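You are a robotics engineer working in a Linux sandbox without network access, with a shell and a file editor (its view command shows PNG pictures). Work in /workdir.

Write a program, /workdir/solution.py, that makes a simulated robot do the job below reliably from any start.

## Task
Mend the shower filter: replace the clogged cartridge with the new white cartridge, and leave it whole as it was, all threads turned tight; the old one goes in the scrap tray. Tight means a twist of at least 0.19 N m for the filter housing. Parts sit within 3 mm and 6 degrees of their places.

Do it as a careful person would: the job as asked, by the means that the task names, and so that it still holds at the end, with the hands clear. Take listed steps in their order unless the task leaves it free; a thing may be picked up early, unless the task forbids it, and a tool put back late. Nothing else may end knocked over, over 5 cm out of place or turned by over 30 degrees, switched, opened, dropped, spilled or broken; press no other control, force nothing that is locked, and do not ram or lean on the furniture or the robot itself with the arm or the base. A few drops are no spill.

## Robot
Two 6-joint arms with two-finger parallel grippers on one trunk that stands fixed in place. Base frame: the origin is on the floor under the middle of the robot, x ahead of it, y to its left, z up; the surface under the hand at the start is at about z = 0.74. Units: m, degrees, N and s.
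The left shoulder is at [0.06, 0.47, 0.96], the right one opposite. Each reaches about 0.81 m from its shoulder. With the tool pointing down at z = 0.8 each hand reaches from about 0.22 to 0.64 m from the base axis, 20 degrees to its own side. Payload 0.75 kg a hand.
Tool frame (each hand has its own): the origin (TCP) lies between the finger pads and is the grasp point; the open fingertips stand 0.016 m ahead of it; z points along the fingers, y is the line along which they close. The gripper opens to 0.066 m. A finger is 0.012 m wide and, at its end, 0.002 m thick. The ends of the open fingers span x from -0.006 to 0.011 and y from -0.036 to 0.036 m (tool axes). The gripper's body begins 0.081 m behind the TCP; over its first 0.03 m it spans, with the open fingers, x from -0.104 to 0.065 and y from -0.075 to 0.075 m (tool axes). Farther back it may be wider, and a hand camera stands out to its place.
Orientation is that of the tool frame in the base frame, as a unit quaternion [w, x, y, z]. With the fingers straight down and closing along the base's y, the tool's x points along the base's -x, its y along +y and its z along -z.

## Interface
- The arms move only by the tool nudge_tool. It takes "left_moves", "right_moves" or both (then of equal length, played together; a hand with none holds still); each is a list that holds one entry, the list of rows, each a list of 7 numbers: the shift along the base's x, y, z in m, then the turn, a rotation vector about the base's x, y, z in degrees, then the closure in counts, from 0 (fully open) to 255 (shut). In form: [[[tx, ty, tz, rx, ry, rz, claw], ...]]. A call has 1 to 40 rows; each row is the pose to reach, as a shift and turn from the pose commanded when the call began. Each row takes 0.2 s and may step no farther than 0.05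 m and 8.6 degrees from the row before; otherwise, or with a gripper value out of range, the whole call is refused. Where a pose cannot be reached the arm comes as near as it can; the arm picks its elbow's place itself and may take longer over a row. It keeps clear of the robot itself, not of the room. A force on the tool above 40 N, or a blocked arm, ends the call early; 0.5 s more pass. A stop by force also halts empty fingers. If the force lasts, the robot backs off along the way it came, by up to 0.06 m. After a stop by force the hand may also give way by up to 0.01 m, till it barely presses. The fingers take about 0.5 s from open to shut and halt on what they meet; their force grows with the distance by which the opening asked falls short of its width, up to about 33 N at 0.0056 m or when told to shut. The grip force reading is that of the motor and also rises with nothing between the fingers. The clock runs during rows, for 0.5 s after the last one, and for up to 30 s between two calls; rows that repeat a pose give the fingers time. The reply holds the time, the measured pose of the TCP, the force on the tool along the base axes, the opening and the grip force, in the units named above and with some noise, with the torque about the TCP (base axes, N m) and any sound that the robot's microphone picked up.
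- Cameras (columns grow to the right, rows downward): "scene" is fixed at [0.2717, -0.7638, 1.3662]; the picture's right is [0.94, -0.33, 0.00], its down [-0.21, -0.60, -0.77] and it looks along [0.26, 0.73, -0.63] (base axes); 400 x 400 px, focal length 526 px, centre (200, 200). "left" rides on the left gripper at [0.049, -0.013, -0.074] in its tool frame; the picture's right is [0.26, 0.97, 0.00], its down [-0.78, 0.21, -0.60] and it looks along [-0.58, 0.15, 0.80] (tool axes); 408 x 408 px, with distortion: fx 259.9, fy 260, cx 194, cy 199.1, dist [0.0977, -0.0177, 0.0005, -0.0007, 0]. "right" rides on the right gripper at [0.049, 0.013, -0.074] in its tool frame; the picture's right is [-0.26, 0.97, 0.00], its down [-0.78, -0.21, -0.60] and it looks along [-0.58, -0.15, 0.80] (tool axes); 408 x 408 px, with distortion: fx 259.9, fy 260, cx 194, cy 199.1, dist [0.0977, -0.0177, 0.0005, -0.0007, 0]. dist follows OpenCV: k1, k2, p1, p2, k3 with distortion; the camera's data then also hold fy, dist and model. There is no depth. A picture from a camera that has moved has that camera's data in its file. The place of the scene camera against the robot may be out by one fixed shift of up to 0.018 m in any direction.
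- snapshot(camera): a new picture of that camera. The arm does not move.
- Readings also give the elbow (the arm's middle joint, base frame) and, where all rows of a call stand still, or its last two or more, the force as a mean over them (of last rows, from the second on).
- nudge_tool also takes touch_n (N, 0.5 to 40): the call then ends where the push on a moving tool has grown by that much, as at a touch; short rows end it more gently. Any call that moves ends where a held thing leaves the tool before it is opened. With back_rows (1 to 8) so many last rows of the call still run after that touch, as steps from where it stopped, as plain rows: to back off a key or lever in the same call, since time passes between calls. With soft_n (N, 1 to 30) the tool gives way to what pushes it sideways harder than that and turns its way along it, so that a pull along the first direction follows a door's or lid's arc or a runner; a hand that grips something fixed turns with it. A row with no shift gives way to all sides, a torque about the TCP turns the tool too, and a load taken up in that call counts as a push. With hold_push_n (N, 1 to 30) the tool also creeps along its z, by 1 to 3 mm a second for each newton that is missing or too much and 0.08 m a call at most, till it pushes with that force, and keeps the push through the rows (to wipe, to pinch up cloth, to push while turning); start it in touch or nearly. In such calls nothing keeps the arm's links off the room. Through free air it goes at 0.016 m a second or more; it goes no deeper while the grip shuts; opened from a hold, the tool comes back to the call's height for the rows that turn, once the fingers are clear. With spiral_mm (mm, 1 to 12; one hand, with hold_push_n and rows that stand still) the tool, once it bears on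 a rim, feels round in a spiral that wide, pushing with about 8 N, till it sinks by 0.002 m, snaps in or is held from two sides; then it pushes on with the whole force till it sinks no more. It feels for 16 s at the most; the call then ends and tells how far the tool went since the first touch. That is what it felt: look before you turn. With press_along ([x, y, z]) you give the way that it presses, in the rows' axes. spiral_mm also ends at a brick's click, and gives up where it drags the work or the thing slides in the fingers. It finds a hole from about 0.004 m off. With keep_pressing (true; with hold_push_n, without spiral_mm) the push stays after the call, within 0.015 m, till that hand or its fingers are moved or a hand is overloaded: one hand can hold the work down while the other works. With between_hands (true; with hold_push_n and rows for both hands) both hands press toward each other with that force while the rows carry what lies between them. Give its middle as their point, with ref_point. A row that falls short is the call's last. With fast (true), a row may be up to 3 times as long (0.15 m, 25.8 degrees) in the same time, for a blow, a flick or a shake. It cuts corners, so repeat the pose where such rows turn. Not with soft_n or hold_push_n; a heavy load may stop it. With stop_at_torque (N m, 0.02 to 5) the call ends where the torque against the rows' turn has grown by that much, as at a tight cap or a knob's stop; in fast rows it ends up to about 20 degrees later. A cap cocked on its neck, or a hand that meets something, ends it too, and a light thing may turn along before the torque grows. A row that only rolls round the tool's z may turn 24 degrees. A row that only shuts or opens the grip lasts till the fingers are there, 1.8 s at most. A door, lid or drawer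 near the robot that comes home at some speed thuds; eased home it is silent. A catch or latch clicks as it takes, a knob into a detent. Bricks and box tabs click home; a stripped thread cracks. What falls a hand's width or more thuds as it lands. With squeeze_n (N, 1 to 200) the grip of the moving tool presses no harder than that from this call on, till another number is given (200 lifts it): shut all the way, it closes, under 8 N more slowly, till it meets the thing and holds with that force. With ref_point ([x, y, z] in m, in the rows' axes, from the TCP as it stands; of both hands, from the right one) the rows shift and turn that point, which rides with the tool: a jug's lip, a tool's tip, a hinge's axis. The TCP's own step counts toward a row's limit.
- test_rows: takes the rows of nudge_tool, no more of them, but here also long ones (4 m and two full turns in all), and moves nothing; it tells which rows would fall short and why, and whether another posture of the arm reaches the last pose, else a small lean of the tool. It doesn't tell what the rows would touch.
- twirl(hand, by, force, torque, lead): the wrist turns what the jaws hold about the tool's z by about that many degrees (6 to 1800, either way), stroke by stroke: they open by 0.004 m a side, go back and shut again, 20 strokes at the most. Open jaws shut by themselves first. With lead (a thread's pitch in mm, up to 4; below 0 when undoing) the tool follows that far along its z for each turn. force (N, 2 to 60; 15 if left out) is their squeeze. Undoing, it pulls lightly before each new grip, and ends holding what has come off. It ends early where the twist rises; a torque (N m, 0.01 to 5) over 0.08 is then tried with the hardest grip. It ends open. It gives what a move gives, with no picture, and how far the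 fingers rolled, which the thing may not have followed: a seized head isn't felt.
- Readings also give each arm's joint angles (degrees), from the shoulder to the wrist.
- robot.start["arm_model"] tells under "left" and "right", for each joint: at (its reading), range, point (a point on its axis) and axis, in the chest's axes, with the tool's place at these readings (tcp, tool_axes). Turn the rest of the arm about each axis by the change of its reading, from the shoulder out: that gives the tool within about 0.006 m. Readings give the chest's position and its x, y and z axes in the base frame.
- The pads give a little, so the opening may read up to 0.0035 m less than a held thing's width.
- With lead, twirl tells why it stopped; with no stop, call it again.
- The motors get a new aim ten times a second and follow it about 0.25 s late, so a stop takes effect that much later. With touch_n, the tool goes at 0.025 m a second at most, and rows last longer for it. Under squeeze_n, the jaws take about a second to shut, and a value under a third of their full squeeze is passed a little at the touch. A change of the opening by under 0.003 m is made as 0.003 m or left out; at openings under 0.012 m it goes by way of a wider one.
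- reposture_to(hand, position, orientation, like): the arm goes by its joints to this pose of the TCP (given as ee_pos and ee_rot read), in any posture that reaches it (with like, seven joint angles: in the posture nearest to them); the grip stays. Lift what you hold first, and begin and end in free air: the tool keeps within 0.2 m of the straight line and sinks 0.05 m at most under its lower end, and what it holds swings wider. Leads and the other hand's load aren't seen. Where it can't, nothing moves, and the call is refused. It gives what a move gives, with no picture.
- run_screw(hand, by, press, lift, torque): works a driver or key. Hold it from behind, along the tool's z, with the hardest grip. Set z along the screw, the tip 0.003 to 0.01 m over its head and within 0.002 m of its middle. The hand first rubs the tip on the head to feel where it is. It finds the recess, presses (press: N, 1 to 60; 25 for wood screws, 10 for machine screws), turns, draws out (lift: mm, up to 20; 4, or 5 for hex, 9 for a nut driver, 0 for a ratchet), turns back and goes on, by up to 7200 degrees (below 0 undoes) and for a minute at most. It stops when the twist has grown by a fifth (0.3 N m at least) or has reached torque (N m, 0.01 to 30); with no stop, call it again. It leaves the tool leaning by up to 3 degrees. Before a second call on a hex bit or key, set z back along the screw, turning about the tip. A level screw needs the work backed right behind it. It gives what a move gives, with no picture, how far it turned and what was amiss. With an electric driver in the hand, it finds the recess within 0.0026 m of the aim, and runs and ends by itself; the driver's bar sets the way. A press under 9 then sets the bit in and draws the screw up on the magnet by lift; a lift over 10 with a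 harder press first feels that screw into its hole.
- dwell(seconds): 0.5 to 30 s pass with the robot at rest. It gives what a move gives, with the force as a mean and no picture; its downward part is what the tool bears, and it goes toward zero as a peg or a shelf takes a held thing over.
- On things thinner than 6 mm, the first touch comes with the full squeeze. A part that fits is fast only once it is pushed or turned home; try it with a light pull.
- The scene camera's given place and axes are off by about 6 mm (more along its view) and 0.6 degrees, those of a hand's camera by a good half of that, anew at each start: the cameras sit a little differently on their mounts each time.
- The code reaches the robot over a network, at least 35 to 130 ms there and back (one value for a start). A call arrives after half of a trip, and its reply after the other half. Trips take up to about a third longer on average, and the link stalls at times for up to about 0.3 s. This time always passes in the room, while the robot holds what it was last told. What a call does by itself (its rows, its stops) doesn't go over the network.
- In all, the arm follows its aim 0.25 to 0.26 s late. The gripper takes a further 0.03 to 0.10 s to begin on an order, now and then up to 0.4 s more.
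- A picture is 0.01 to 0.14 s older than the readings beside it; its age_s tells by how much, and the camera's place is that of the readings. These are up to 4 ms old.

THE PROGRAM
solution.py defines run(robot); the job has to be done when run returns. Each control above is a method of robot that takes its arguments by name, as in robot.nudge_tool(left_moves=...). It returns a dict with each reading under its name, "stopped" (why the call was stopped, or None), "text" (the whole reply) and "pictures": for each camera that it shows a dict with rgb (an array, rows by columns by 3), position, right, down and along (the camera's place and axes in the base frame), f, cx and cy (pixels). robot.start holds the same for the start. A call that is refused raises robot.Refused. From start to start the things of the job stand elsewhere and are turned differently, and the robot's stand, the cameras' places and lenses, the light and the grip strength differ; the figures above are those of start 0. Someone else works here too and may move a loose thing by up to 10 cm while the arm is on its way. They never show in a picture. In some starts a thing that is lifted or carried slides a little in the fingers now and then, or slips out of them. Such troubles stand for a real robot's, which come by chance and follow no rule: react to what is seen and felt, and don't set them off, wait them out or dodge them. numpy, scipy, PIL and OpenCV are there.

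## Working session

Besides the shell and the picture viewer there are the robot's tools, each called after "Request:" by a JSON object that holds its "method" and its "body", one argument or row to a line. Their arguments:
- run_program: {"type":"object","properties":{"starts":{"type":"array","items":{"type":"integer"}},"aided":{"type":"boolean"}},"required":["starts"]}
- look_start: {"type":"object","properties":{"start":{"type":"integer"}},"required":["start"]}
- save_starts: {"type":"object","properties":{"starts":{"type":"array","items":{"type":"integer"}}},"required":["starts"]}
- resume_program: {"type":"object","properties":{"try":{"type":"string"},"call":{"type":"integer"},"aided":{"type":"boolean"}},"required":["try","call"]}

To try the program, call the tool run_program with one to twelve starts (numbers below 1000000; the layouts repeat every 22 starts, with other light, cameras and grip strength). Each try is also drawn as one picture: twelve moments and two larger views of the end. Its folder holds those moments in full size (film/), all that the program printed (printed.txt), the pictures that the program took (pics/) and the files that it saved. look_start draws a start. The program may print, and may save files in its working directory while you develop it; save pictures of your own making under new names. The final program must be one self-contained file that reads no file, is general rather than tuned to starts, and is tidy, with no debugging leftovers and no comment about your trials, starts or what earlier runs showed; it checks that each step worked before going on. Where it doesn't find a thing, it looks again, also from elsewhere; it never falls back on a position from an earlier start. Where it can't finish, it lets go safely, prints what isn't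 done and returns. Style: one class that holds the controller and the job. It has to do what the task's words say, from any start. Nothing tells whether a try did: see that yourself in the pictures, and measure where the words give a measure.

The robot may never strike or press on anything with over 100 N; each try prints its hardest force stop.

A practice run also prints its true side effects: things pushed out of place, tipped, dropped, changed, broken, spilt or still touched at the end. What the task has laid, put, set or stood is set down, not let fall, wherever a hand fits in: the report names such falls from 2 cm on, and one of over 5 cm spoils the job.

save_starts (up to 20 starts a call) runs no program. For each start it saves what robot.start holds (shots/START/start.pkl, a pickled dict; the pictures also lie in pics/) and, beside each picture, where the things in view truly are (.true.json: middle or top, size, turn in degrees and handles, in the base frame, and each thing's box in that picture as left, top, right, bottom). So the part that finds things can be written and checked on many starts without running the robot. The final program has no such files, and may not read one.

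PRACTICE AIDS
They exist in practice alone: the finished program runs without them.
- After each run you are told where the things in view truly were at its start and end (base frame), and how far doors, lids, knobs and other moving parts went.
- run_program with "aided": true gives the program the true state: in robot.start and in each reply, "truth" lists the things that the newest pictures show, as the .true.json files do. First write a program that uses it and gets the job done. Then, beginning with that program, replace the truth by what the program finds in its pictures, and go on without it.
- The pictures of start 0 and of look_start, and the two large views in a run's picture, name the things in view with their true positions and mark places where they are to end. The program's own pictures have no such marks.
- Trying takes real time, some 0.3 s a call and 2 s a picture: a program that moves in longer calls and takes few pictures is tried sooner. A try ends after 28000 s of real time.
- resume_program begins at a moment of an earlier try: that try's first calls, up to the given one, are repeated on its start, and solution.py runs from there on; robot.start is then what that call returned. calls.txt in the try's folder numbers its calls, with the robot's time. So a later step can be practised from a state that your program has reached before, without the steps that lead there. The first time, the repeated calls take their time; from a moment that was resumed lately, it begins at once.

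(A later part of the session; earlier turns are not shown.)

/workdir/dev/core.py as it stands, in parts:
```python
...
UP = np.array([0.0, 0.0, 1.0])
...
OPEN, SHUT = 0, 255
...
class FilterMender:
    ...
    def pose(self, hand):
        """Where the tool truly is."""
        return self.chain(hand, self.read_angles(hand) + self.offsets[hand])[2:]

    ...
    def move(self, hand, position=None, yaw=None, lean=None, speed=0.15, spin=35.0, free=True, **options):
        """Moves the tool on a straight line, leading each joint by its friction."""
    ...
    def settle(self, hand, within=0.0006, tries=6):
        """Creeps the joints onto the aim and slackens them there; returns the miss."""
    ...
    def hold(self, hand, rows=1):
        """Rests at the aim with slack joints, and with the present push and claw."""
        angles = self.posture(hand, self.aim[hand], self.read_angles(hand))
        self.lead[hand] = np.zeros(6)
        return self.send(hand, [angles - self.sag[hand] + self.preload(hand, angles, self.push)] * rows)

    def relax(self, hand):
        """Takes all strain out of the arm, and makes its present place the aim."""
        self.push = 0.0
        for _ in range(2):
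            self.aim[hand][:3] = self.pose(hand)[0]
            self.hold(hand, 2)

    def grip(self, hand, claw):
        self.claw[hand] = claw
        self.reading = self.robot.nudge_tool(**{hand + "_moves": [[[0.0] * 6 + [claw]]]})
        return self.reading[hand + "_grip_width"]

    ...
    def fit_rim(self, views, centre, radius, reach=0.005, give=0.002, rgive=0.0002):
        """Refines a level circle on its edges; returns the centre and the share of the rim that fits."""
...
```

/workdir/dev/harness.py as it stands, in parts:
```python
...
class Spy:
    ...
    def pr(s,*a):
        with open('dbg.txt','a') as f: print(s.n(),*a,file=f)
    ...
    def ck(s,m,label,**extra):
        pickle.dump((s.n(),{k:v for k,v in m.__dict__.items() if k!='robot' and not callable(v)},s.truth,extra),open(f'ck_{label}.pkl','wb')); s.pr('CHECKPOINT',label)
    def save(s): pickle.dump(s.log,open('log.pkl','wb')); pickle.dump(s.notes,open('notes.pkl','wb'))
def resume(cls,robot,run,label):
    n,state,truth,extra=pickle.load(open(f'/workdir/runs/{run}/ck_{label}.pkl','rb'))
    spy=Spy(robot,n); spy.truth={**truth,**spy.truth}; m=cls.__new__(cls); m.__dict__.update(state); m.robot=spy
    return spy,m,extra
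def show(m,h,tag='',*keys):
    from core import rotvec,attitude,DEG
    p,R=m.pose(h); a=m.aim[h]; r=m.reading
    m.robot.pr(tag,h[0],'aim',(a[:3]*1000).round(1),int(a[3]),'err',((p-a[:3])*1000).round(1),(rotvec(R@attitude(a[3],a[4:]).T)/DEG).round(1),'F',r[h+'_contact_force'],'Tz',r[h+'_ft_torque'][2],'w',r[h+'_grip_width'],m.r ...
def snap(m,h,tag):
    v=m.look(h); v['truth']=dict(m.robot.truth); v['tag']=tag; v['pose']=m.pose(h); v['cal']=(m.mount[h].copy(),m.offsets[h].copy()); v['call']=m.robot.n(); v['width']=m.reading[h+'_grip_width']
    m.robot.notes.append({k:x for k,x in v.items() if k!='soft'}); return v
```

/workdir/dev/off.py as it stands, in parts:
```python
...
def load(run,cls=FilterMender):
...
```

```bash
cd /workdir && d=$(ls -d runs/* | tail -1); echo $d; cat $d/dbg.txt | sed 's/ r aim / /' | cut -c1-230; tail -1 $d/calls.txt
```

```text
runs/014_start22
78 press [ 567.3 -313.4  846.7] -123 err [ 0.2 -0.3 -0.6] [-0.   0.3 -0. ] F [-5.7, -1.8, 19.4] Tz -0.05 w 0.0572 head [ 570 -313  801] y-81 t0 | housing [ 570 -313  821] y-81 t0
79 turn [ 567.3 -313.4  846.7] -103 err [ 0.2 -0.3 -0.8] [ 0.1  0.4 -1.8] F [7.6, 2.9, 21.3] Tz -0.27 w 0.0572 head [ 570 -313  801] y-81 t0 | housing [ 569 -313  821] y-63 t0
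80 turn [ 567.3 -313.4  846.7] -83 err [ 0.1 -0.3 -0.7] [ 0.1  0.2 -0.5] F [-0.8, 0.2, 20.0] Tz -0.09 w 0.0572 head [ 569 -313  801] y-81 t0 | housing [ 569 -313  822] y-41 t0
81 turn [ 567.3 -313.4  846.7] -63 err [ 0.1 -0.3 -0.6] [ 0.1  0.2 -0.6] F [9.0, 1.8, 21.6] Tz -0.05 w 0.0572 head [ 569 -313  801] y-81 t0 | housing [ 569 -313  822] y-21 t0
82 turn [ 567.3 -313.4  846.7] 17 err [-0.3 -0.2 -0.1] [-0.   0.1 -0.6] F [1.4, 1.0, 11.0] Tz -0.07 w 0.0572 head [ 569 -313  801] y-80 t0 | housing [ 569 -313  822] y59 t0
83 turn [ 567.3 -313.4  846.7] 87 err [-0.2 -0.   0.1] [ 0.1  0.1 -0.6] F [3.1, 0.7, 11.6] Tz -0.04 w 0.0572 head [ 569 -313  801] y-80 t0 | housing [ 569 -313  822] y129 t0
84 turn [ 567.3 -313.4  846.7] 157 err [-0.2 -0.1  0.4] [ 0.1  0.3 -0.4] F [5.8, 2.9, 13.5] Tz -0.03 w 0.0572 head [ 569 -313  801] y-80 t0 | housing [ 569 -313  823] y-161 t0
86 slack [ 566.9 -313.5  847.4] 157 err [-0.  0. -0.] [-0.   0.3 -0.1] F [-6.2, -2.9, 0.2] Tz -0.03 w 0.0572 head [ 569 -313  802] y-80 t0 | housing [ 569 -313  823] y-161 t0
87 CHECKPOINT s0
88 open [ 566.9 -313.5  847.4] 157 err [-0.3 -0.2  0.1] [-0.1  0.4 -0.1] F [-2.2, -0.7, -0.8] Tz 0.02 w 0.066 head [ 569 -313  801] y-80 t0 | housing [ 569 -313  823] y-161 t0
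97 disc [ 0.5663 -0.3129  0.8765] 0.49074074074074076
111 shut [ 566.3 -312.9  848.5] -123 err [-0.9 -1.7 -0.8] [-0.   0.3 -0.1] F [7.1, 2.1, 2.9] Tz 0.03 w 0.058 head [ 569 -312  802] y-80 t1 | housing [ 569 -312  823] y-161 t1
112 press [ 565.4 -314.6  847.6] -123 err [ 0.2 -1.  -1.2] [ 0.  -0.2 -0.2] F [7.9, 2.2, 13.3] Tz 0.02 w 0.058 head [ 569 -313  801] y-80 t0 | housing [ 569 -313  823] y-161 t0
113 turn [ 565.4 -314.6  847.6] -33 err [ 2.  -0.6 -0.2] [ 0.2 -0.5 -0.7] F [5.5, 1.7, 8.6] Tz -0.05 w 0.058 head [ 568 -313  802] y-80 t1 | housing [ 568 -313  824] y-72 t1
114 turn [ 565.4 -314.6  847.6] 67 err [-0.8  4.6 -0.2] [ 0.4 -0.2 -0.4] F [3.3, 1.6, 13.2] Tz -0.02 w 0.058 head [ 566 -311  801] y-75 t0 | housing [ 566 -311  824] y29 t0
115 turn [ 565.4 -314.6  847.6] 157 err [-3.5  3.4 -0.2] [0.  0.1 0. ] F [1.9, 1.8, 16.0] Tz -0.06 w 0.058 head [ 566 -311  801] y-75 t0 | housing [ 566 -311  824] y119 t0
117 slack [ 561.8 -311.   847.7] 157 err [-0.  -0.   0.1] [-0.1  0.2 -0.1] F [-0.9, -0.4, 1.3] Tz -0.01 w 0.058 head [ 566 -311  802] y-75 t0 | housing [ 566 -311  824] y119 t0
118 CHECKPOINT s1
119 open [ 561.8 -311.   847.7] 157 err [-0.7 -0.2 -3.7] [ 0.1 -0.1 -0.1] F [5.4, 0.7, -0.1] Tz 0.0 w 0.066 head [ 566 -311  801] y-75 t0 | housing [ 566 -311  824] y119 t0
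128 disc [ 0.5632 -0.3115  0.8782] 0.44907407407407407
138 shut [ 563.2 -311.5  850.2] -123 err [ 0.1 -0.4  0.5] [ 0.   0.1 -0. ] F [5.3, 1.4, 1.7] Tz 0.04 w 0.0576 head [ 565 -312  802] y-75 t0 | housing [ 565 -312  824] y119 t0
139 press [ 563.3 -311.9  850.7] -123 err [-0.  -0.2 -0.2] [ 0.1 -0.1 -0. ] F [3.9, 0.9, 12.0] Tz 0.01 w 0.0576 head [ 565 -312  801] y-75 t0 | housing [ 565 -312  824] y119 t0
140 turn [ 563.3 -311.9  850.7] -33 err [-0.4 -0.2  0.1] [ 0.  -0.3 -0.1] F [6.0, 3.0, 14.3] Tz -0.04 w 0.0576 head [ 565 -312  801] y-75 t0 | housing [ 565 -312  825] y-151 t0
141 turn [ 563.3 -311.9  850.7] 67 err [-0.5 -0.5  0.6] [ 0.  -0.3 -0.7] F [-6.7, -1.2, 8.5] Tz -0.06 w 0.0576 head [ 565 -312  801] y-75 t0 | housing [ 565 -312  825] y-51 t0
142 turn [ 563.3 -311.9  850.7] 157 err [ 0.2 -0.8  1. ] [ 0.1 -0.1 -0.3] F [0.7, 0.5, 12.3] Tz -0.04 w 0.0574 head [ 565 -312  801] y-75 t0 | housing [ 565 -312  826] y39 t0
144 slack [ 563.3 -312.6  852. ] 157 err [-0.1  0.1 -0. ] [ 0.  -0.1 -0.1] F [-3.0, -1.3, -0.9] Tz -0.04 w 0.0574 head [ 565 -312  802] y-75 t0 | housing [ 565 -312  826] y39 t0
145 CHECKPOINT s2
146 open [ 563.3 -312.6  852. ] 157 err [-0.2  0.1 -1.9] [ 0.1 -0.2 -0.1] F [7.6, 2.8, 0.1] Tz 0.02 w 0.066 head [ 565 -312  801] y-75 t0 | housing [ 565 -312  826] y39 t0
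156 disc [ 0.5625 -0.3118  0.8795] 0.5509259259259259
163 shut [ 562.5 -311.8  851.5] -123 err [0.8 0.3 0.1] [ 0.1 -0.3 -0. ] F [-2.3, -0.6, 1.0] Tz -0.01 w 0.0574 head [ 565 -312  802] y-75 t0 | housing [ 565 -312  826] y39 t0
164 press [ 563.3 -311.4  851.6] -123 err [ 0.1 -0.1 -0.2] [ 0.1 -0.3 -0. ] F [-0.6, -0.1, 9.9] Tz 0.02 w 0.0574 head [ 565 -312  801] y-75 t0 | housing [ 565 -312  826] y39 t0
165 turn [ 563.3 -311.4  851.6] -33 err [-0.7 -0.8 -0.3] [ 0.   0.1 -0.8] F [-2.8, -0.6, 10.5] Tz -0.05 w 0.0574 head [ 565 -312  801] y-75 t0 | housing [ 566 -312  826] y128 t0
166 turn [ 563.3 -311.4  851.6] 67 err [-0.1 -2.   0. ] [-0.  -0.1 -0.7] F [1.6, 0.4, 11.3] Tz -0.07 w 0.0572 head [ 566 -312  801] y-74 t0 | housing [ 566 -312  826] y-132 t0
167 turn [ 563.3 -311.4  851.6] 157 err [ 0.4 -1.  -0.2] [ 0.1 -0.3 -0.9] F [-1.3, 0.0, 8.7] Tz -0.05 w 0.0572 head [ 565 -312  801] y-74 t0 | housing [ 565 -312  826] y-42 t0
169 slack [ 563.7 -312.4  851.5] 157 err [ 0.  -0.1  0.1] [-0.  -0.3  0. ] F [-3.2, -1.5, -0.2] Tz -0.01 w 0.0572 head [ 565 -312  801] y-74 t0 | housing [ 565 -312  826] y-41 t0
170 CHECKPOINT s3
171 open [ 563.7 -312.4  851.5] 157 err [ 0.  -0.3  0.1] [-0.  -0.3  0. ] F [-2.4, -0.3, -0.1] Tz -0.04 w 0.066 head [ 565 -312  801] y-74 t0 | housing [ 565 -312  826] y-41 t0
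182 disc [ 0.5622 -0.3119  0.8801] 0.5694444444444444
186 shut [ 562.2 -311.9  852.1] -123 err [ 0.3 -0.6  0.6] [ 0.1 -0.   0.2] F [-3.2, -1.1, -0.5] Tz 0.0 w 0.058 head [ 565 -312  801] y-74 t0 | housing [ 565 -312  826] y-41 t0
187 press [ 562.4 -312.5  852.7] -123 err [ 0.1  0.  -0.3] [ 0.1 -0.   0.2] F [-5.9, -1.4, 12.4] Tz -0.04 w 0.058 head [ 565 -312  801] y-74 t0 | housing [ 565 -312  826] y-41 t0
188 turn [ 562.4 -312.5  852.7] -33 err [ 0.3  0.1 -0.3] [-0.  -0.1 -0.6] F [4.7, 1.6, 12.3] Tz -0.12 w 0.058 head [ 565 -312  801] y-74 t0 | housing [ 565 -312  826] y48 t0
189 turn [ 562.4 -312.5  852.7] 67 err [ 0.5  0.6 -0.4] [ 0.1 -0.4 -0.7] F [-1.1, 0.3, 11.7] Tz -0.11 w 0.058 head [ 565 -312  801] y-74 t0 | housing [ 565 -311  826] y148 t0
190 turn [ 562.4 -312.5  852.7] 157 err [ 0.3  0.4 -0.5] [ 0.1 -0.2 -0.8] F [7.6, 2.1, 12.1] Tz -0.09 w 0.058 head [ 565 -312  801] y-74 t0 | housing [ 565 -311  826] y-122 t0
192 slack [ 562.7 -312.   852.4] 157 err [-0.  0.  0.] [-0.  -0.2 -0.4] F [-3.9, -1.0, 0.3] Tz -0.05 w 0.058 head [ 565 -312  801] y-74 t0 | housing [ 565 -311  826] y-122 t0
193 CHECKPOINT s4
194 open [ 562.7 -312.   852.4] 157 err [ 0.1 -0.1  0.1] [-0.  -0.3 -0.1] F [-2.3, -1.5, 0.8] Tz -0.03 w 0.066 head [ 565 -312  801] y-74 t0 | housing [ 565 -312  826] y-122 t0
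208 disc [ 0.5622 -0.3115  0.8802] 0.4861111111111111
215 shut [ 562.2 -311.5  852.2] -123 err [ 0.6 -0.1  0.6] [ 0.1 -0.1 -0.2] F [-2.1, -1.6, -0.8] Tz 0.03 w 0.0572 head [ 565 -312  801] y-74 t0 | housing [ 565 -311  826] y-122 t0
216 press [ 562.7 -311.6  852.8] -123 err [ 0.1 -0.2 -0.2] [ 0.1 -0.1 -0.2] F [-1.7, -0.7, 10.6] Tz -0.02 w 0.0572 head [ 565 -312  801] y-74 t0 | housing [ 565 -311  826] y-122 t0
217 turn [ 562.7 -311.6  852.8] -33 err [ 0.7 -0.7 -0.2] [-0.1  0.  -0.6] F [2.9, 0.7, 12.7] Tz -0.1 w 0.0572 head [ 565 -312  801] y-74 t0 | housing [ 566 -312  826] y-33 t0
218 turn [ 562.7 -311.6  852.8] 67 err [ 1.  -1.2 -0.2] [-0.1  0.1 -0.7] F [3.3, 0.3, 12.9] Tz -0.13 w 0.0572 head [ 565 -312  801] y-74 t0 | housing [ 566 -312  826] y67 t0
219 turn [ 562.7 -311.6  852.8] 157 err [ 1.6 -0.8 -0.4] [ 0.1 -0.1 -0.9] F [-1.7, -0.9, 12.2] Tz -0.06 w 0.0572 head [ 566 -312  801] y-74 t0 | housing [ 566 -312  826] y157 t0
221 slack [ 564.  -312.2  853.6] 157 err [ 0.1 -0.   0.4] [-0.1  0.2 -0.1] F [-9.9, -3.2, -0.6] Tz -0.03 w 0.0572 head [ 566 -312  801] y-74 t0 | housing [ 566 -312  827] y158 t0
222 CHECKPOINT s5
223 open [ 564.  -312.2  853.6] 157 err [-0.3 -0.2  0.4] [-0.1  0.2 -0.1] F [-2.8, -1.0, -0.7] Tz 0.0 w 0.066 head [ 566 -312  801] y-74 t0 | housing [ 566 -312  826] y158 t0
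237 disc [ 0.5631 -0.3118  0.8801] 0.5416666666666666
252 shut [ 563.1 -311.8  852.1] -123 err [ 0.1 -0.4  1.4] [-0.2  0.2 -0.1] F [-8.3, -2.1, 0.2] Tz -0.01 w 0.058 head [ 566 -312  801] y-74 t0 | housing [ 565 -312  827] y158 t0
252 CHECKPOINT end
252 378.9 s nudge_tool
```

```bash
cd /workdir
cat > solution.py <<'E'
import sys; sys.path.insert(0,'/workdir/dev')
from core import *
from harness import *
def run(robot):
    robot,m,x=resume(FilterMender,robot,'014_start22','end'); h='right'; c=x['c']; az=17; K=('head','housing')
    def looks(c,tag,up=.05,ys=(-50,50)):
        vs=[]
        for y in ys:
            m.move(h,c+UP*up,az+y); m.hold(h); vs.append(snap(m,h,tag))
        return vs
    def setdown(z,*K):
        p=m.aim[h][:3].copy(); p[2]=z+.015; m.move(h,p); m.settle(h,.001); p[2]=z-.005; m.move(h,p,speed=.02); show(m,h,'down',*K); m.relax(h); m.grip(h,OPEN); show(m,h,'open',*K)
    try:
        m.aim[h][:3]=m.pose(h)[0]; m.push=8; m.hold(h,2); m.move(h,yaw=az,free=False); m.relax(h); p=m.aim[h][:3].copy(); snap(m,h,'lift0')
        for dz in (.012,.04,.07,.10):
            m.move(h,p+UP*dz,speed=.03); show(m,h,'lift','head','housing','green'); snap(m,h,'lift')
        m.move(h,[.47,-.20,p[2]+.10]); snap(m,h,'carry'); setdown(p[2]-.035,'housing')
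        m.move(h,m.aim[h][:3]+UP*.07,speed=.06); snap(m,h,'parked')
        robot.ck(m,'parked',c=c)
        spots={'green':[.40,-.42],'black':[.47,-.43],'clogged':[.38,-.30]}
        for i,n in enumerate(spots):
            t=np.r_[c[:2],.859-.025*i]
            m.move(h,np.r_[c[:2],.91]); vs=looks(t,n+'_rod',.90-t[2]); t,q=m.fit_rim(vs,t,.0238,.004,.002); robot.pr(n,t,q,m.dr)
            m.move(h,np.r_[t[:2],.89],az); m.settle(h); m.move(h,t-UP*.002,speed=.05); m.settle(h); snap(m,h,n+'_around'); m.grip(h,SHUT); show(m,h,'shut','head',n); m.relax(h); snap(m,h,n+'_gripped')
            p=m.aim[h][:3].copy(); p[2]=.905; m.move(h,p,speed=.03); show(m,h,'up','head',n); snap(m,h,n+'_held')
            m.move(h,np.r_[spots[n],.905]); snap(m,h,n+'_held'); setdown(.765,n); m.move(h,m.aim[h][:3]+UP*.05,speed=.06); snap(m,h,n+'_table'); m.move(h,np.r_[spots[n],.905]); snap(m,h,n+'_table')
        looks(np.r_[c[:2],.865],'rod',.04,(-60,0,60))
        robot.ck(m,'bare',c=c)
    finally: robot.save()
E
```

```text
(no output)
```

Request:
{"method": "resume_program", "body": {
  "try": "014_start22",
  "call": 252,
  "aided": true
}}

```text
start 22: the program ran to its end; ended at 579 s after 153 calls; force stops 0; side effects: none; picture: runs/015_start22/film.png
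truly, at the start (base frame, m): filter head middle [0.57, -0.313, 0.801], turned -81.0 degrees; white cartridge middle [0.484, -0.344, 0.752], turned -78.0 degrees; black cartridge middle [0.57, -0.313, 0.819], turned -81.0 degrees; green cartridge middle [0.57, -0.313, 0.844], turned -81.0 degrees; filter housing middle [0.57, -0.313, 0.821], turned -81.0 degrees; clogged cartridge middle [0.57, -0.313, 0.794], turned -81.0 degrees; scrap top [0.454, 0.149, 0.744], turned -86.0 degrees; scrap tray middle [0.454, 0.149, 0.751], turned -86.0 degrees
truly, at the end (base frame, m): filter head middle [0.565, -0.312, 0.801], turned -74.0 degrees; white cartridge middle [0.484, -0.344, 0.752], turned -78.0 degrees; black cartridge middle [0.475, -0.428, 0.752], turned -74.0 degrees; green cartridge middle [0.404, -0.419, 0.752], turned -74.0 degrees; filter housing middle [0.473, -0.198, 0.791], turned -62.0 degrees; clogged cartridge middle [0.384, -0.299, 0.752], turned -73.0 degrees; scrap top [0.454, 0.149, 0.744], turned -86.0 degrees; leaflet middle [0.777, -0.095, 0.873], turned -83.0 degrees; scrap tray middle [0.454, 0.149, 0.751], turned -86.0 degrees
```

```bash
cd /workdir && d=$(ls -d runs/* | tail -1); echo $d; cat $d/dbg.txt | sed 's/ r aim / /' | cut -c1-230; tail -1 $d/calls.txt; cat > dev/nm.py <<'E'
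import sys,pickle,cv2,numpy as np
# nm.py run scale ncol [tag substrings or a:b]
N=pickle.load(open(f'/workdir/runs/{sys.argv[1]}/notes.pkl','rb')); k=float(sys.argv[2]); nc=int(sys.argv[3]); sel=sys.argv[4:]
if sel and ':' in sel[0]: a,b=map(int,sel[0].split(':')); N=[v for v in N if a<=v['call']<=b]; sel=sel[1:]
ims=[]
for v in N:
    if sel and not any(s in v['tag'] for s in sel): continue
    im=cv2.resize(np.ascontiguousarray(v['rgb'][:,:,::-1]),None,fx=k,fy=k,interpolation=cv2.INTER_CUBIC if k>1 else cv2.INTER_AREA); cv2.putText(im,f"{v['call']} {v['tag']}",(4,14),0,.45,(0,255,255),1); ims.append(im)
while len(ims)%nc: ims.append(ims[0]*0)
cv2.imwrite('/workdir/dev/v.png',np.vstack([np.hstack(ims[i:i+nc]) for i in range(0,len(ims),nc)]))
E
python3 dev/nm.py $(basename $d) 0.7 7
```

```text
runs/015_start22
258 lift [ 563.2 -311.9  864.6] 17 err [-1.2 -0.5 -6. ] [-0.3  0.4  0.1] F [1.7, 0.9, -6.1] Tz -0.02 w 0.058 head [ 565 -312  801] y-74 t0 | housing [ 564 -312  833] y-62 t0 | green [ 565 -311  844] y-74 t0
260 lift [ 563.2 -311.9  892.6] 17 err [-0.3 -0.8 -0.5] [-0.5  0.2 -0. ] F [0.0, 0.9, -4.1] Tz -0.04 w 0.058 head [ 565 -312  801] y-74 t0 | housing [ 565 -312  866] y-62 t0 | green [ 565 -311  844] y-74 t0
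262 lift [ 563.2 -311.9  922.6] 17 err [-0.3  0.1  0.2] [-0.2  0.1 -0. ] F [2.1, 1.4, -5.5] Tz -0.03 w 0.058 head [ 565 -312  801] y-74 t0 | housing [ 565 -311  897] y-62 t0 | green [ 565 -311  844] y-74 t0
264 lift [ 563.2 -311.9  952.6] 17 err [0.5 0.  2.9] [-0.2  0.1 -0. ] F [0.8, 0.3, -4.6] Tz 0.02 w 0.058 head [ 565 -312  801] y-74 t0 | housing [ 566 -311  929] y-62 t0 | green [ 565 -311  844] y-74 t0
270 down [ 470.  -200.   812.6] 17 err [-1.8 -0.4  4.3] [-0.1  0.2  0. ] F [-5.6, -3.2, 13.2] Tz 0.06 w 0.058 housing [ 470 -200  791] y-62 t0
273 open [ 470.2 -199.5  816.8] 17 err [0.4 0.3 0.1] [ 0.2 -0.4 -0.2] F [1.0, 1.8, -0.2] Tz -0.01 w 0.066 housing [ 473 -198  791] y-62 t0
275 CHECKPOINT parked
282 green [ 0.5621 -0.3119  0.8595] 0.6597222222222222 2.1846774105657532e-05
294 shut [ 562.1 -311.9  857.5] 17 err [ 0.9 -0.1  0.9] [-0.1 -0.1  0.1] F [-7.2, -2.4, -0.7] Tz 0.0 w 0.046 head [ 565 -312  801] y-74 t0 | green [ 565 -311  845] y-74 t0
298 up [ 563.6 -312.   905. ] 17 err [ 0.6  0.6 -4.8] [-0.2  0.4  0.2] F [0.7, 0.4, -4.2] Tz 0.0 w 0.046 head [ 565 -312  801] y-74 t0 | green [ 567 -311  887] y-74 t1
309 down [ 400. -420.  760.] 17 err [ 1.4 -0.2  5.1] [ 0.1 -0.4  0.2] F [-3.8, -1.6, 18.1] Tz 0.02 w 0.046 green [ 404 -420  752] y-74 t0
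312 open [ 401.8 -420.   765.3] 17 err [-0.1  0.2  0.1] [ 0.3 -0.3  0.2] F [1.5, 0.8, -0.3] Tz 0.07 w 0.066 green [ 404 -419  752] y-74 t0
323 black [ 0.5627 -0.3115  0.8349] 0.5416666666666666 1.0226894968594214e-06
339 shut [ 562.7 -311.5  832.9] 17 err [-1.6 -1.1 -1.5] [-0.   0.4  0.1] F [-1.1, -1.0, 0.2] Tz 0.01 w 0.046 head [ 565 -312  801] y-74 t0 | black [ 565 -312  820] y-74 t0
343 up [ 561.3 -312.5  905. ] 17 err [-0.4 -0.2 -4.6] [-0.1  0.7  0.2] F [1.4, 0.9, -4.0] Tz 0.02 w 0.046 head [ 565 -312  801] y-74 t0 | black [ 564 -312  889] y-74 t1
350 down [ 470. -430.  760.] 17 err [1.4 0.6 3.8] [-0.  -0.3 -0.3] F [-0.9, -0.9, 13.4] Tz 0.04 w 0.046 black [ 475 -428  753] y-74 t0
353 open [ 471.6 -429.3  764. ] 17 err [0.2 0.1 0. ] [-0.1 -0.1  0.2] F [-0.3, 0.4, 0.3] Tz 0.03 w 0.066 black [ 475 -428  752] y-74 t0
364 clogged [ 0.5629 -0.3123  0.8096] 0.5763888888888888 4.767515367962872e-05
379 shut [ 562.9 -312.3  807.6] 17 err [ 1.4  0.2 -0.3] [ 0.1 -0.4 -0.2] F [5.6, 1.7, 0.2] Tz 0.01 w 0.046 head [ 565 -312  801] y-74 t0 | clogged [ 566 -312  795] y-74 t0
383 up [ 564.2 -312.2  905. ] 17 err [ 1.4  0.7 -5.2] [-0.   0.2  0.1] F [-0.4, 0.5, -3.8] Tz 0.03 w 0.046 head [ 565 -312  801] y-74 t0 | clogged [ 567 -311  887] y-73 t0
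389 down [ 380. -300.  760.] 17 err [2.  0.6 5.1] [ 0.2 -0.3  0.2] F [-1.5, -0.4, 12.4] Tz -0.03 w 0.046 clogged [ 383 -299  752] y-73 t0
392 open [ 382.1 -299.4  765.2] 17 err [0.1 0.1 0.1] [ 0.  -0.2  0.2] F [-1.2, -0.9, -0.6] Tz -0.01 w 0.066 clogged [ 384 -299  752] y-73 t0
405 CHECKPOINT bare
405 578.9 s snapshot
```

View /workdir/dev/v.png

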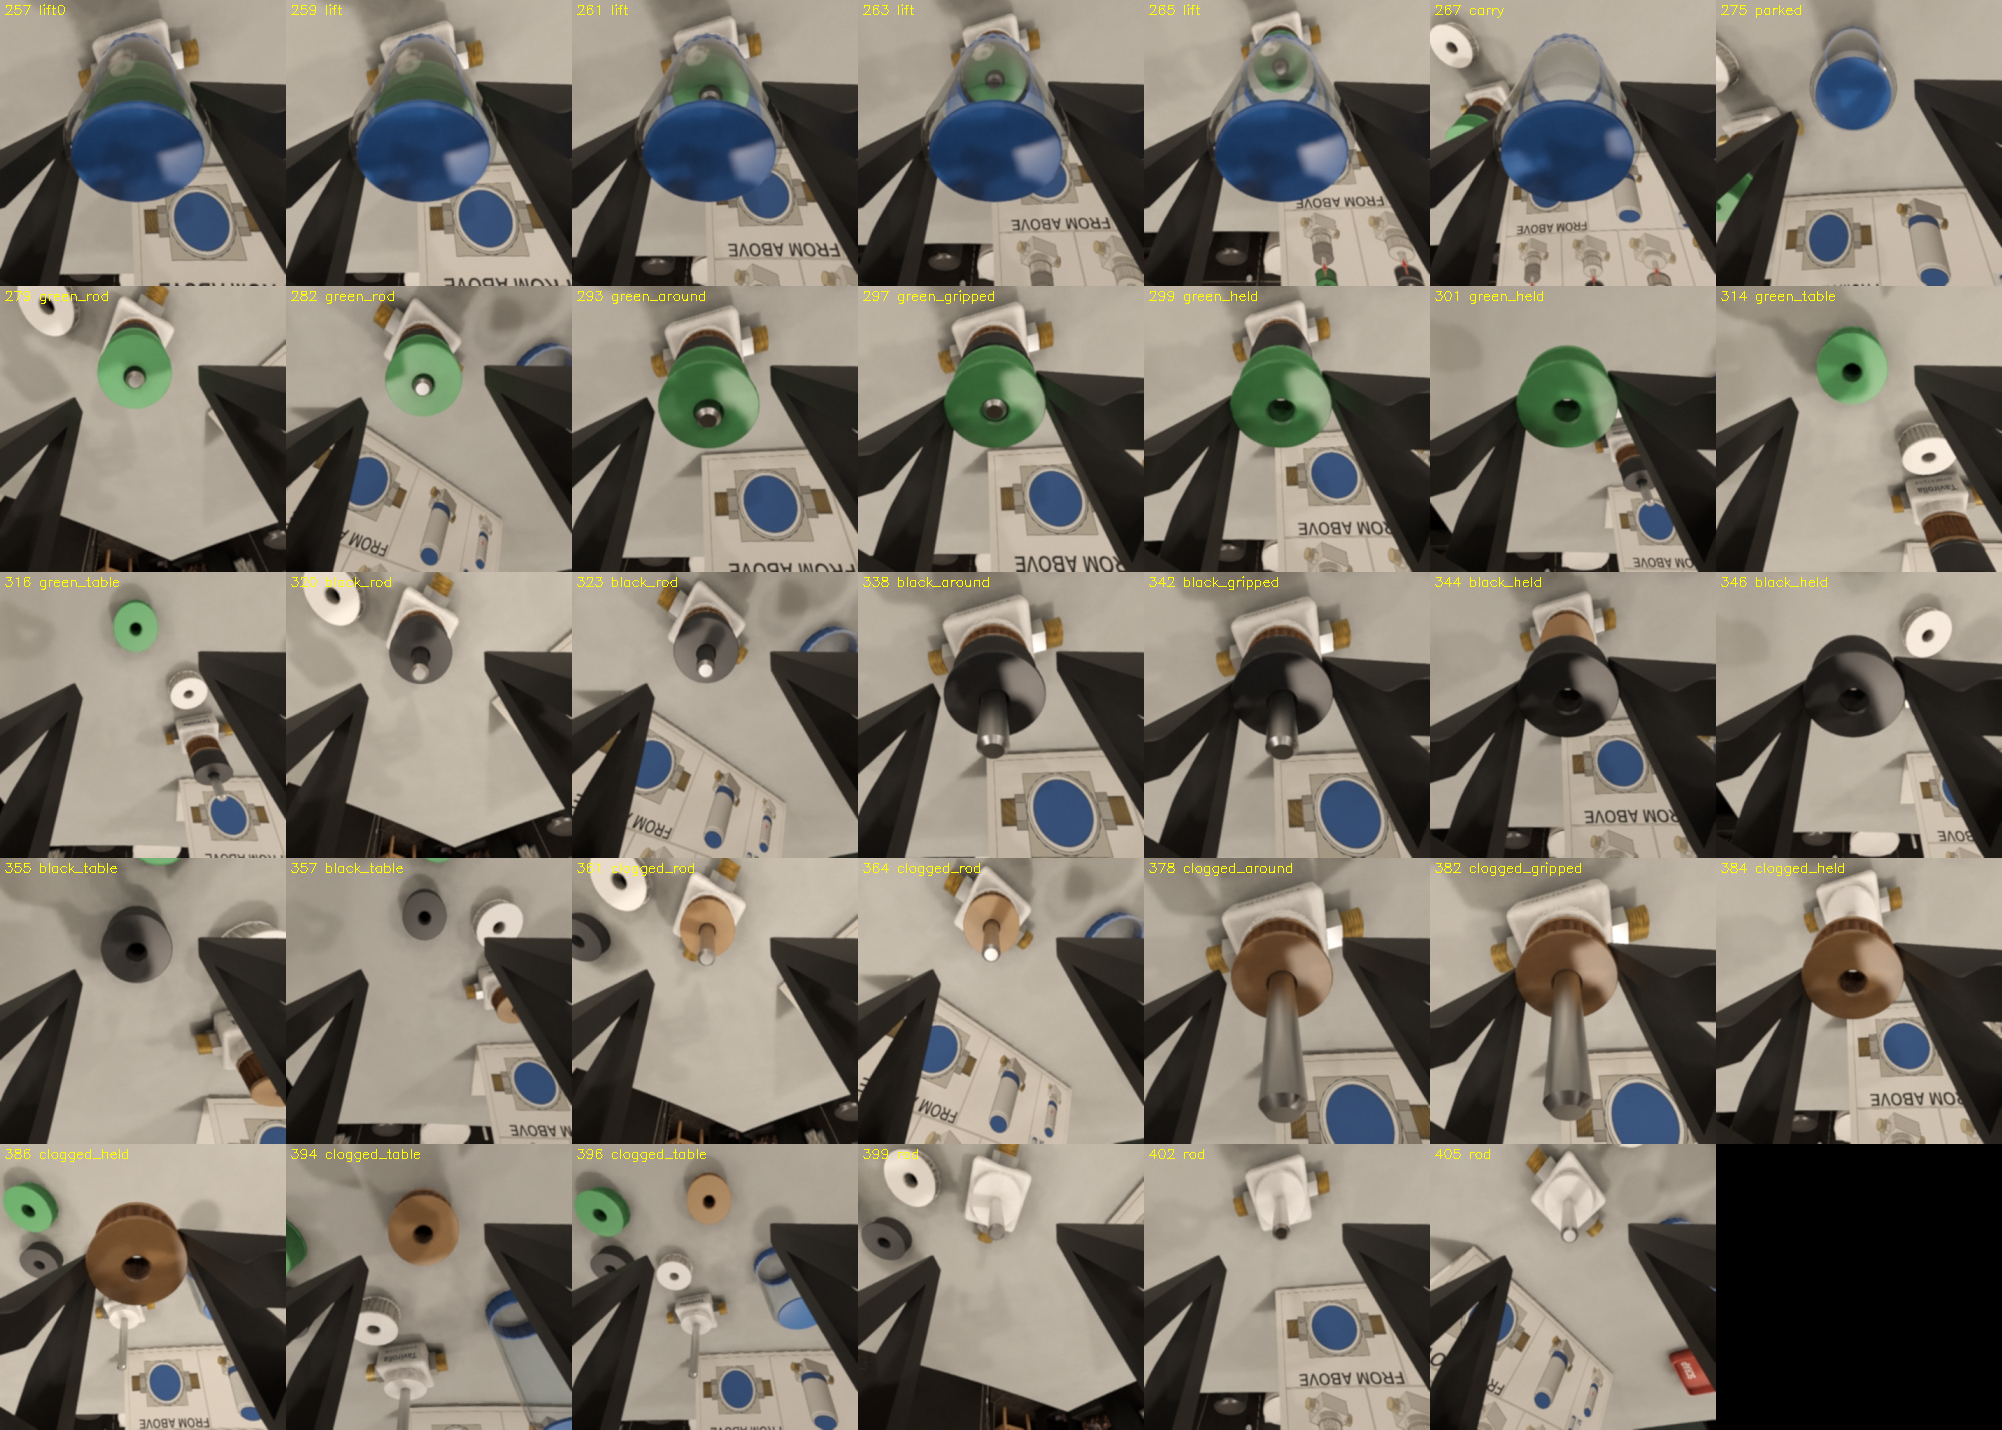

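```bash
cd /workdir/dev && python3 - <<'E'
import pickle,cv2,numpy as np
N={v['call']:v for v in pickle.load(open('/workdir/runs/015_start22/notes.pkl','rb'))}
ims=[cv2.resize(np.ascontiguousarray(N[c]['rgb'][y:y+160,x:x+160,::-1]),None,fx=3,fy=3,interpolation=cv2.INTER_CUBIC) for c,x,y in ((399,110,0),(402,115,0),(405,115,0),(396,90,190))]
cv2.imwrite('v.png',np.hstack(ims))
E
```

```text
(no output)
```

View /workdir/dev/v.png

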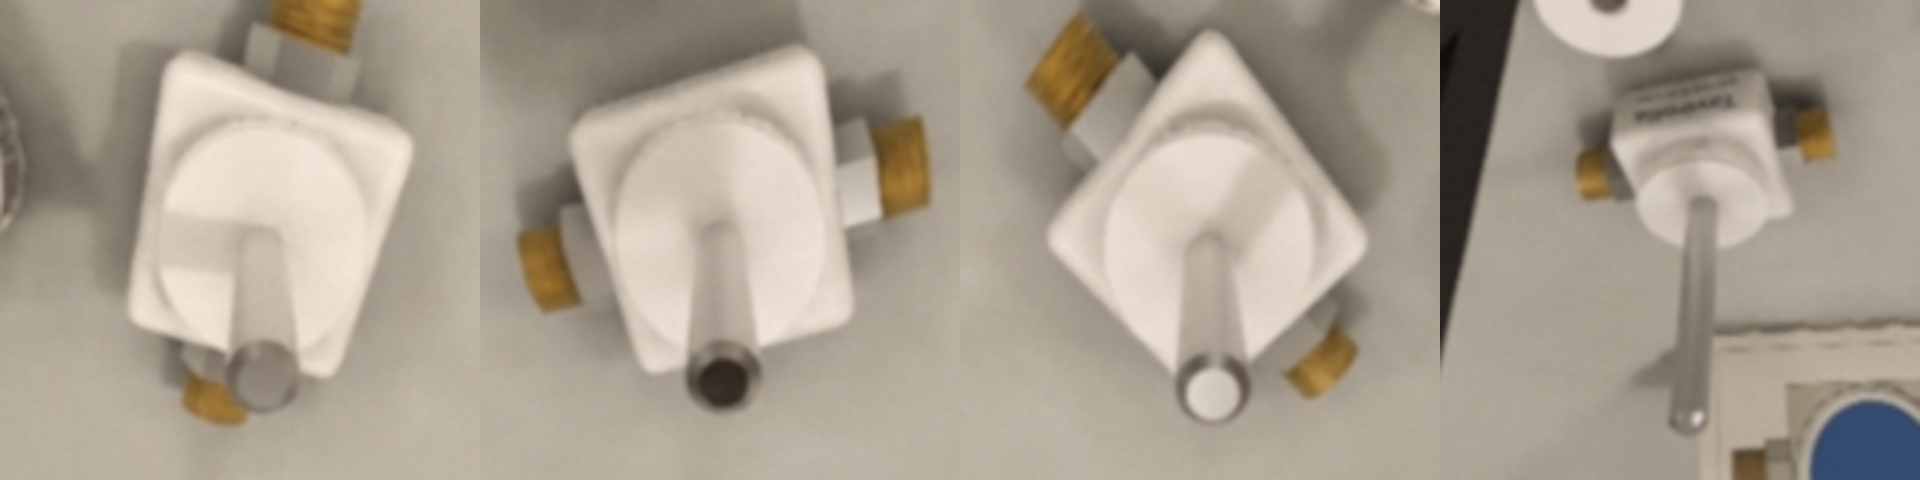

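```bash
cd /workdir && cat > solution.py <<'E'
import sys; sys.path.insert(0,'/workdir/dev')
from core import *
from harness import *
def run(robot):
    robot,m,x=resume(FilterMender,robot,'015_start22','bare'); h='right'; c=x['c']; az=17; K=('head','housing')
    def looks(c,tag,up=.05,ys=(-50,50)):
        vs=[]
        for y in ys:
            m.move(h,c+UP*up,az+y); m.hold(h); vs.append(snap(m,h,tag))
        return vs
    def truth(n):
        t=robot.truth[n]; return np.r_[t['centre'][:2],t['foot_top_z'][1]]+[-.0025,0,.002]
    try:
        vs=[v for v in pickle.load(open('/workdir/runs/015_start22/notes.pkl','rb')) if v['tag']=='rod']
        for v in vs: v['soft']=cv2.GaussianBlur(v['rgb'].astype(np.float32),(0,0),.7)
        rod,q=m.fit_rim(vs,np.r_[c[:2],.863],.0055,.0025,.002,.001); robot.pr('rod',rod,q,m.dr)
        for i,(n,yaw) in enumerate([('white',-150),('black',az),('green',-60)]):
            t=truth(n+' cartridge'); m.move(h,np.r_[t[:2],.905]); vs=looks(t,n+'_table',.88-t[2],(yaw-az+60,yaw-az)); t,q=m.fit_rim(vs,t,.0238,.004,.002); robot.pr(n,t,q,m.dr)
            m.move(h,t+UP*.03); m.settle(h); snap(m,h,n+'_table'); m.move(h,t-UP*.002,speed=.05); m.settle(h); m.grip(h,SHUT); show(m,h,'shut','head',n); m.relax(h)
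            m.move(h,np.r_[t[:2],.91]); m.move(h,np.r_[rod[:2],.91],az); m.move(h,np.r_[rod[:2],.895],speed=.05); m.settle(h); v=snap(m,h,n+'_held')
            p=m.pose(h)[0]; t,q=m.fit_rim([v],p+UP*.002,.0238,.004,.003); robot.pr('inhand',(t-p)*1000,q); off=t-p
            m.move(h,np.r_[rod[:2],.865+.025+.004]-off); m.settle(h); show(m,h,'over','head',n); snap(m,h,n+'_over')
            m.move(h,np.r_[rod[:2],.865+.025-.015]-off,speed=.015); show(m,h,'in','head',n)
            m.move(h,np.r_[rod[:2],.809+.025*i+.008]-off,speed=.03); show(m,h,'mid','head',n)
            m.move(h,np.r_[rod[:2],.809+.025*i-.004]-off,speed=.02); show(m,h,'down','head',n); m.relax(h); m.grip(h,OPEN); m.move(h,np.r_[m.aim[h][:2],.90],speed=.06); show(m,h,'up','head',n); snap(m,h,n+'_rod')
        robot.ck(m,'stack',c=c,rod=rod)
        vs=looks(np.r_[rod[:2],.859],'green_rod'); g,q=m.fit_rim(vs,np.r_[rod[:2],.859],.0238,.004,.002); robot.pr('green',g,q)
        t=truth('filter housing'); vs=looks(t,'parked',.06); t,q=m.fit_rim(vs,t,.0238,.004,.002); robot.pr('disc',t,q)
        m.move(h,t+UP*.03,az+140); m.settle(h); m.move(h,t-UP*.028,speed=.05); m.settle(h); m.grip(h,SHUT); m.relax(h); show(m,h,'shut',*K)
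        m.move(h,np.r_[t[:2],.955]); m.move(h,np.r_[g[:2],.955]); m.settle(h); v=snap(m,h,'housing_held'); p=m.pose(h)[0]; t,q=m.fit_rim([v],p+UP*.028,.0238,.004,.003); off=t-p; robot.pr('inhand',off*1000,q)
        m.move(h,np.r_[g[:2],.865+.103+.003]-off); m.settle(h); show(m,h,'over',*K)
        for z in (.94,.90,.887,.876):
            m.move(h,np.r_[g[:2],z]-off,speed=.025); show(m,h,'in',*K); snap(m,h,'lower')
        m.relax(h); robot.ck(m,'on',c=c,rod=rod)
        for k in range(4):
            m.aim[h][:3]=m.pose(h)[0]; m.push=12; m.hold(h,3); show(m,h,'press',*K)
            for y in [70,0,-70,-140]:
                ok=m.move(h,yaw=az+y,free=False,stop_at_torque=.15); show(m,h,'turn',*K)
                if not ok: break
            if not ok: robot.ck(m,'seat',c=c); break
            m.relax(h); robot.ck(m,f't{k}',c=c)
            m.grip(h,OPEN); m.move(h,m.aim[h][:3]+UP*.06,speed=.06); m.hold(h); vs=[snap(m,h,'disc')]
            m.move(h,yaw=az+140); m.settle(h); vs.append(snap(m,h,'disc'))
            c,q=m.fit_rim(vs,np.r_[m.aim[h][:2],.878],.0238,.005,.002); robot.pr('disc',c,q)
            m.move(h,c+UP*.03); m.settle(h); m.move(h,c-UP*.028,speed=.05); m.settle(h); m.grip(h,SHUT); show(m,h,'shut',*K)
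    finally: robot.save()
E
```

```text
(no output)
```

Request:
{"method": "resume_program", "body": {
  "try": "015_start22",
  "call": 405,
  "aided": true
}}

```text
start 22: the program ran to its end; ended at 978 s after 277 calls; force stops 0; side effects: sf housing is still touched; picture: runs/016_start22/film.png
truly, at the start (base frame, m): filter head middle [0.57, -0.313, 0.801], turned -81.0 degrees; white cartridge middle [0.484, -0.344, 0.752], turned -78.0 degrees; black cartridge middle [0.57, -0.313, 0.819], turned -81.0 degrees; green cartridge middle [0.57, -0.313, 0.844], turned -81.0 degrees; filter housing middle [0.57, -0.313, 0.821], turned -81.0 degrees; clogged cartridge middle [0.57, -0.313, 0.794], turned -81.0 degrees; scrap top [0.454, 0.149, 0.744], turned -86.0 degrees; scrap tray middle [0.454, 0.149, 0.751], turned -86.0 degrees
truly, at the end (base frame, m): filter head middle [0.553, -0.319, 0.801], turned -95.0 degrees; white cartridge middle [0.552, -0.319, 0.794], turned 69.0 degrees; black cartridge middle [0.553, -0.319, 0.819], turned -94.0 degrees; green cartridge middle [0.554, -0.319, 0.844], turned -18.0 degrees; filter housing middle [0.553, -0.319, 0.821], turned 113.0 degrees; clogged cartridge middle [0.384, -0.299, 0.752], turned -73.0 degrees; scrap top [0.454, 0.149, 0.744], turned -86.0 degrees; leaflet middle [0.777, -0.095, 0.873], turned -83.0 degrees; scrap tray middle [0.454, 0.149, 0.751], turned -86.0 degrees
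```

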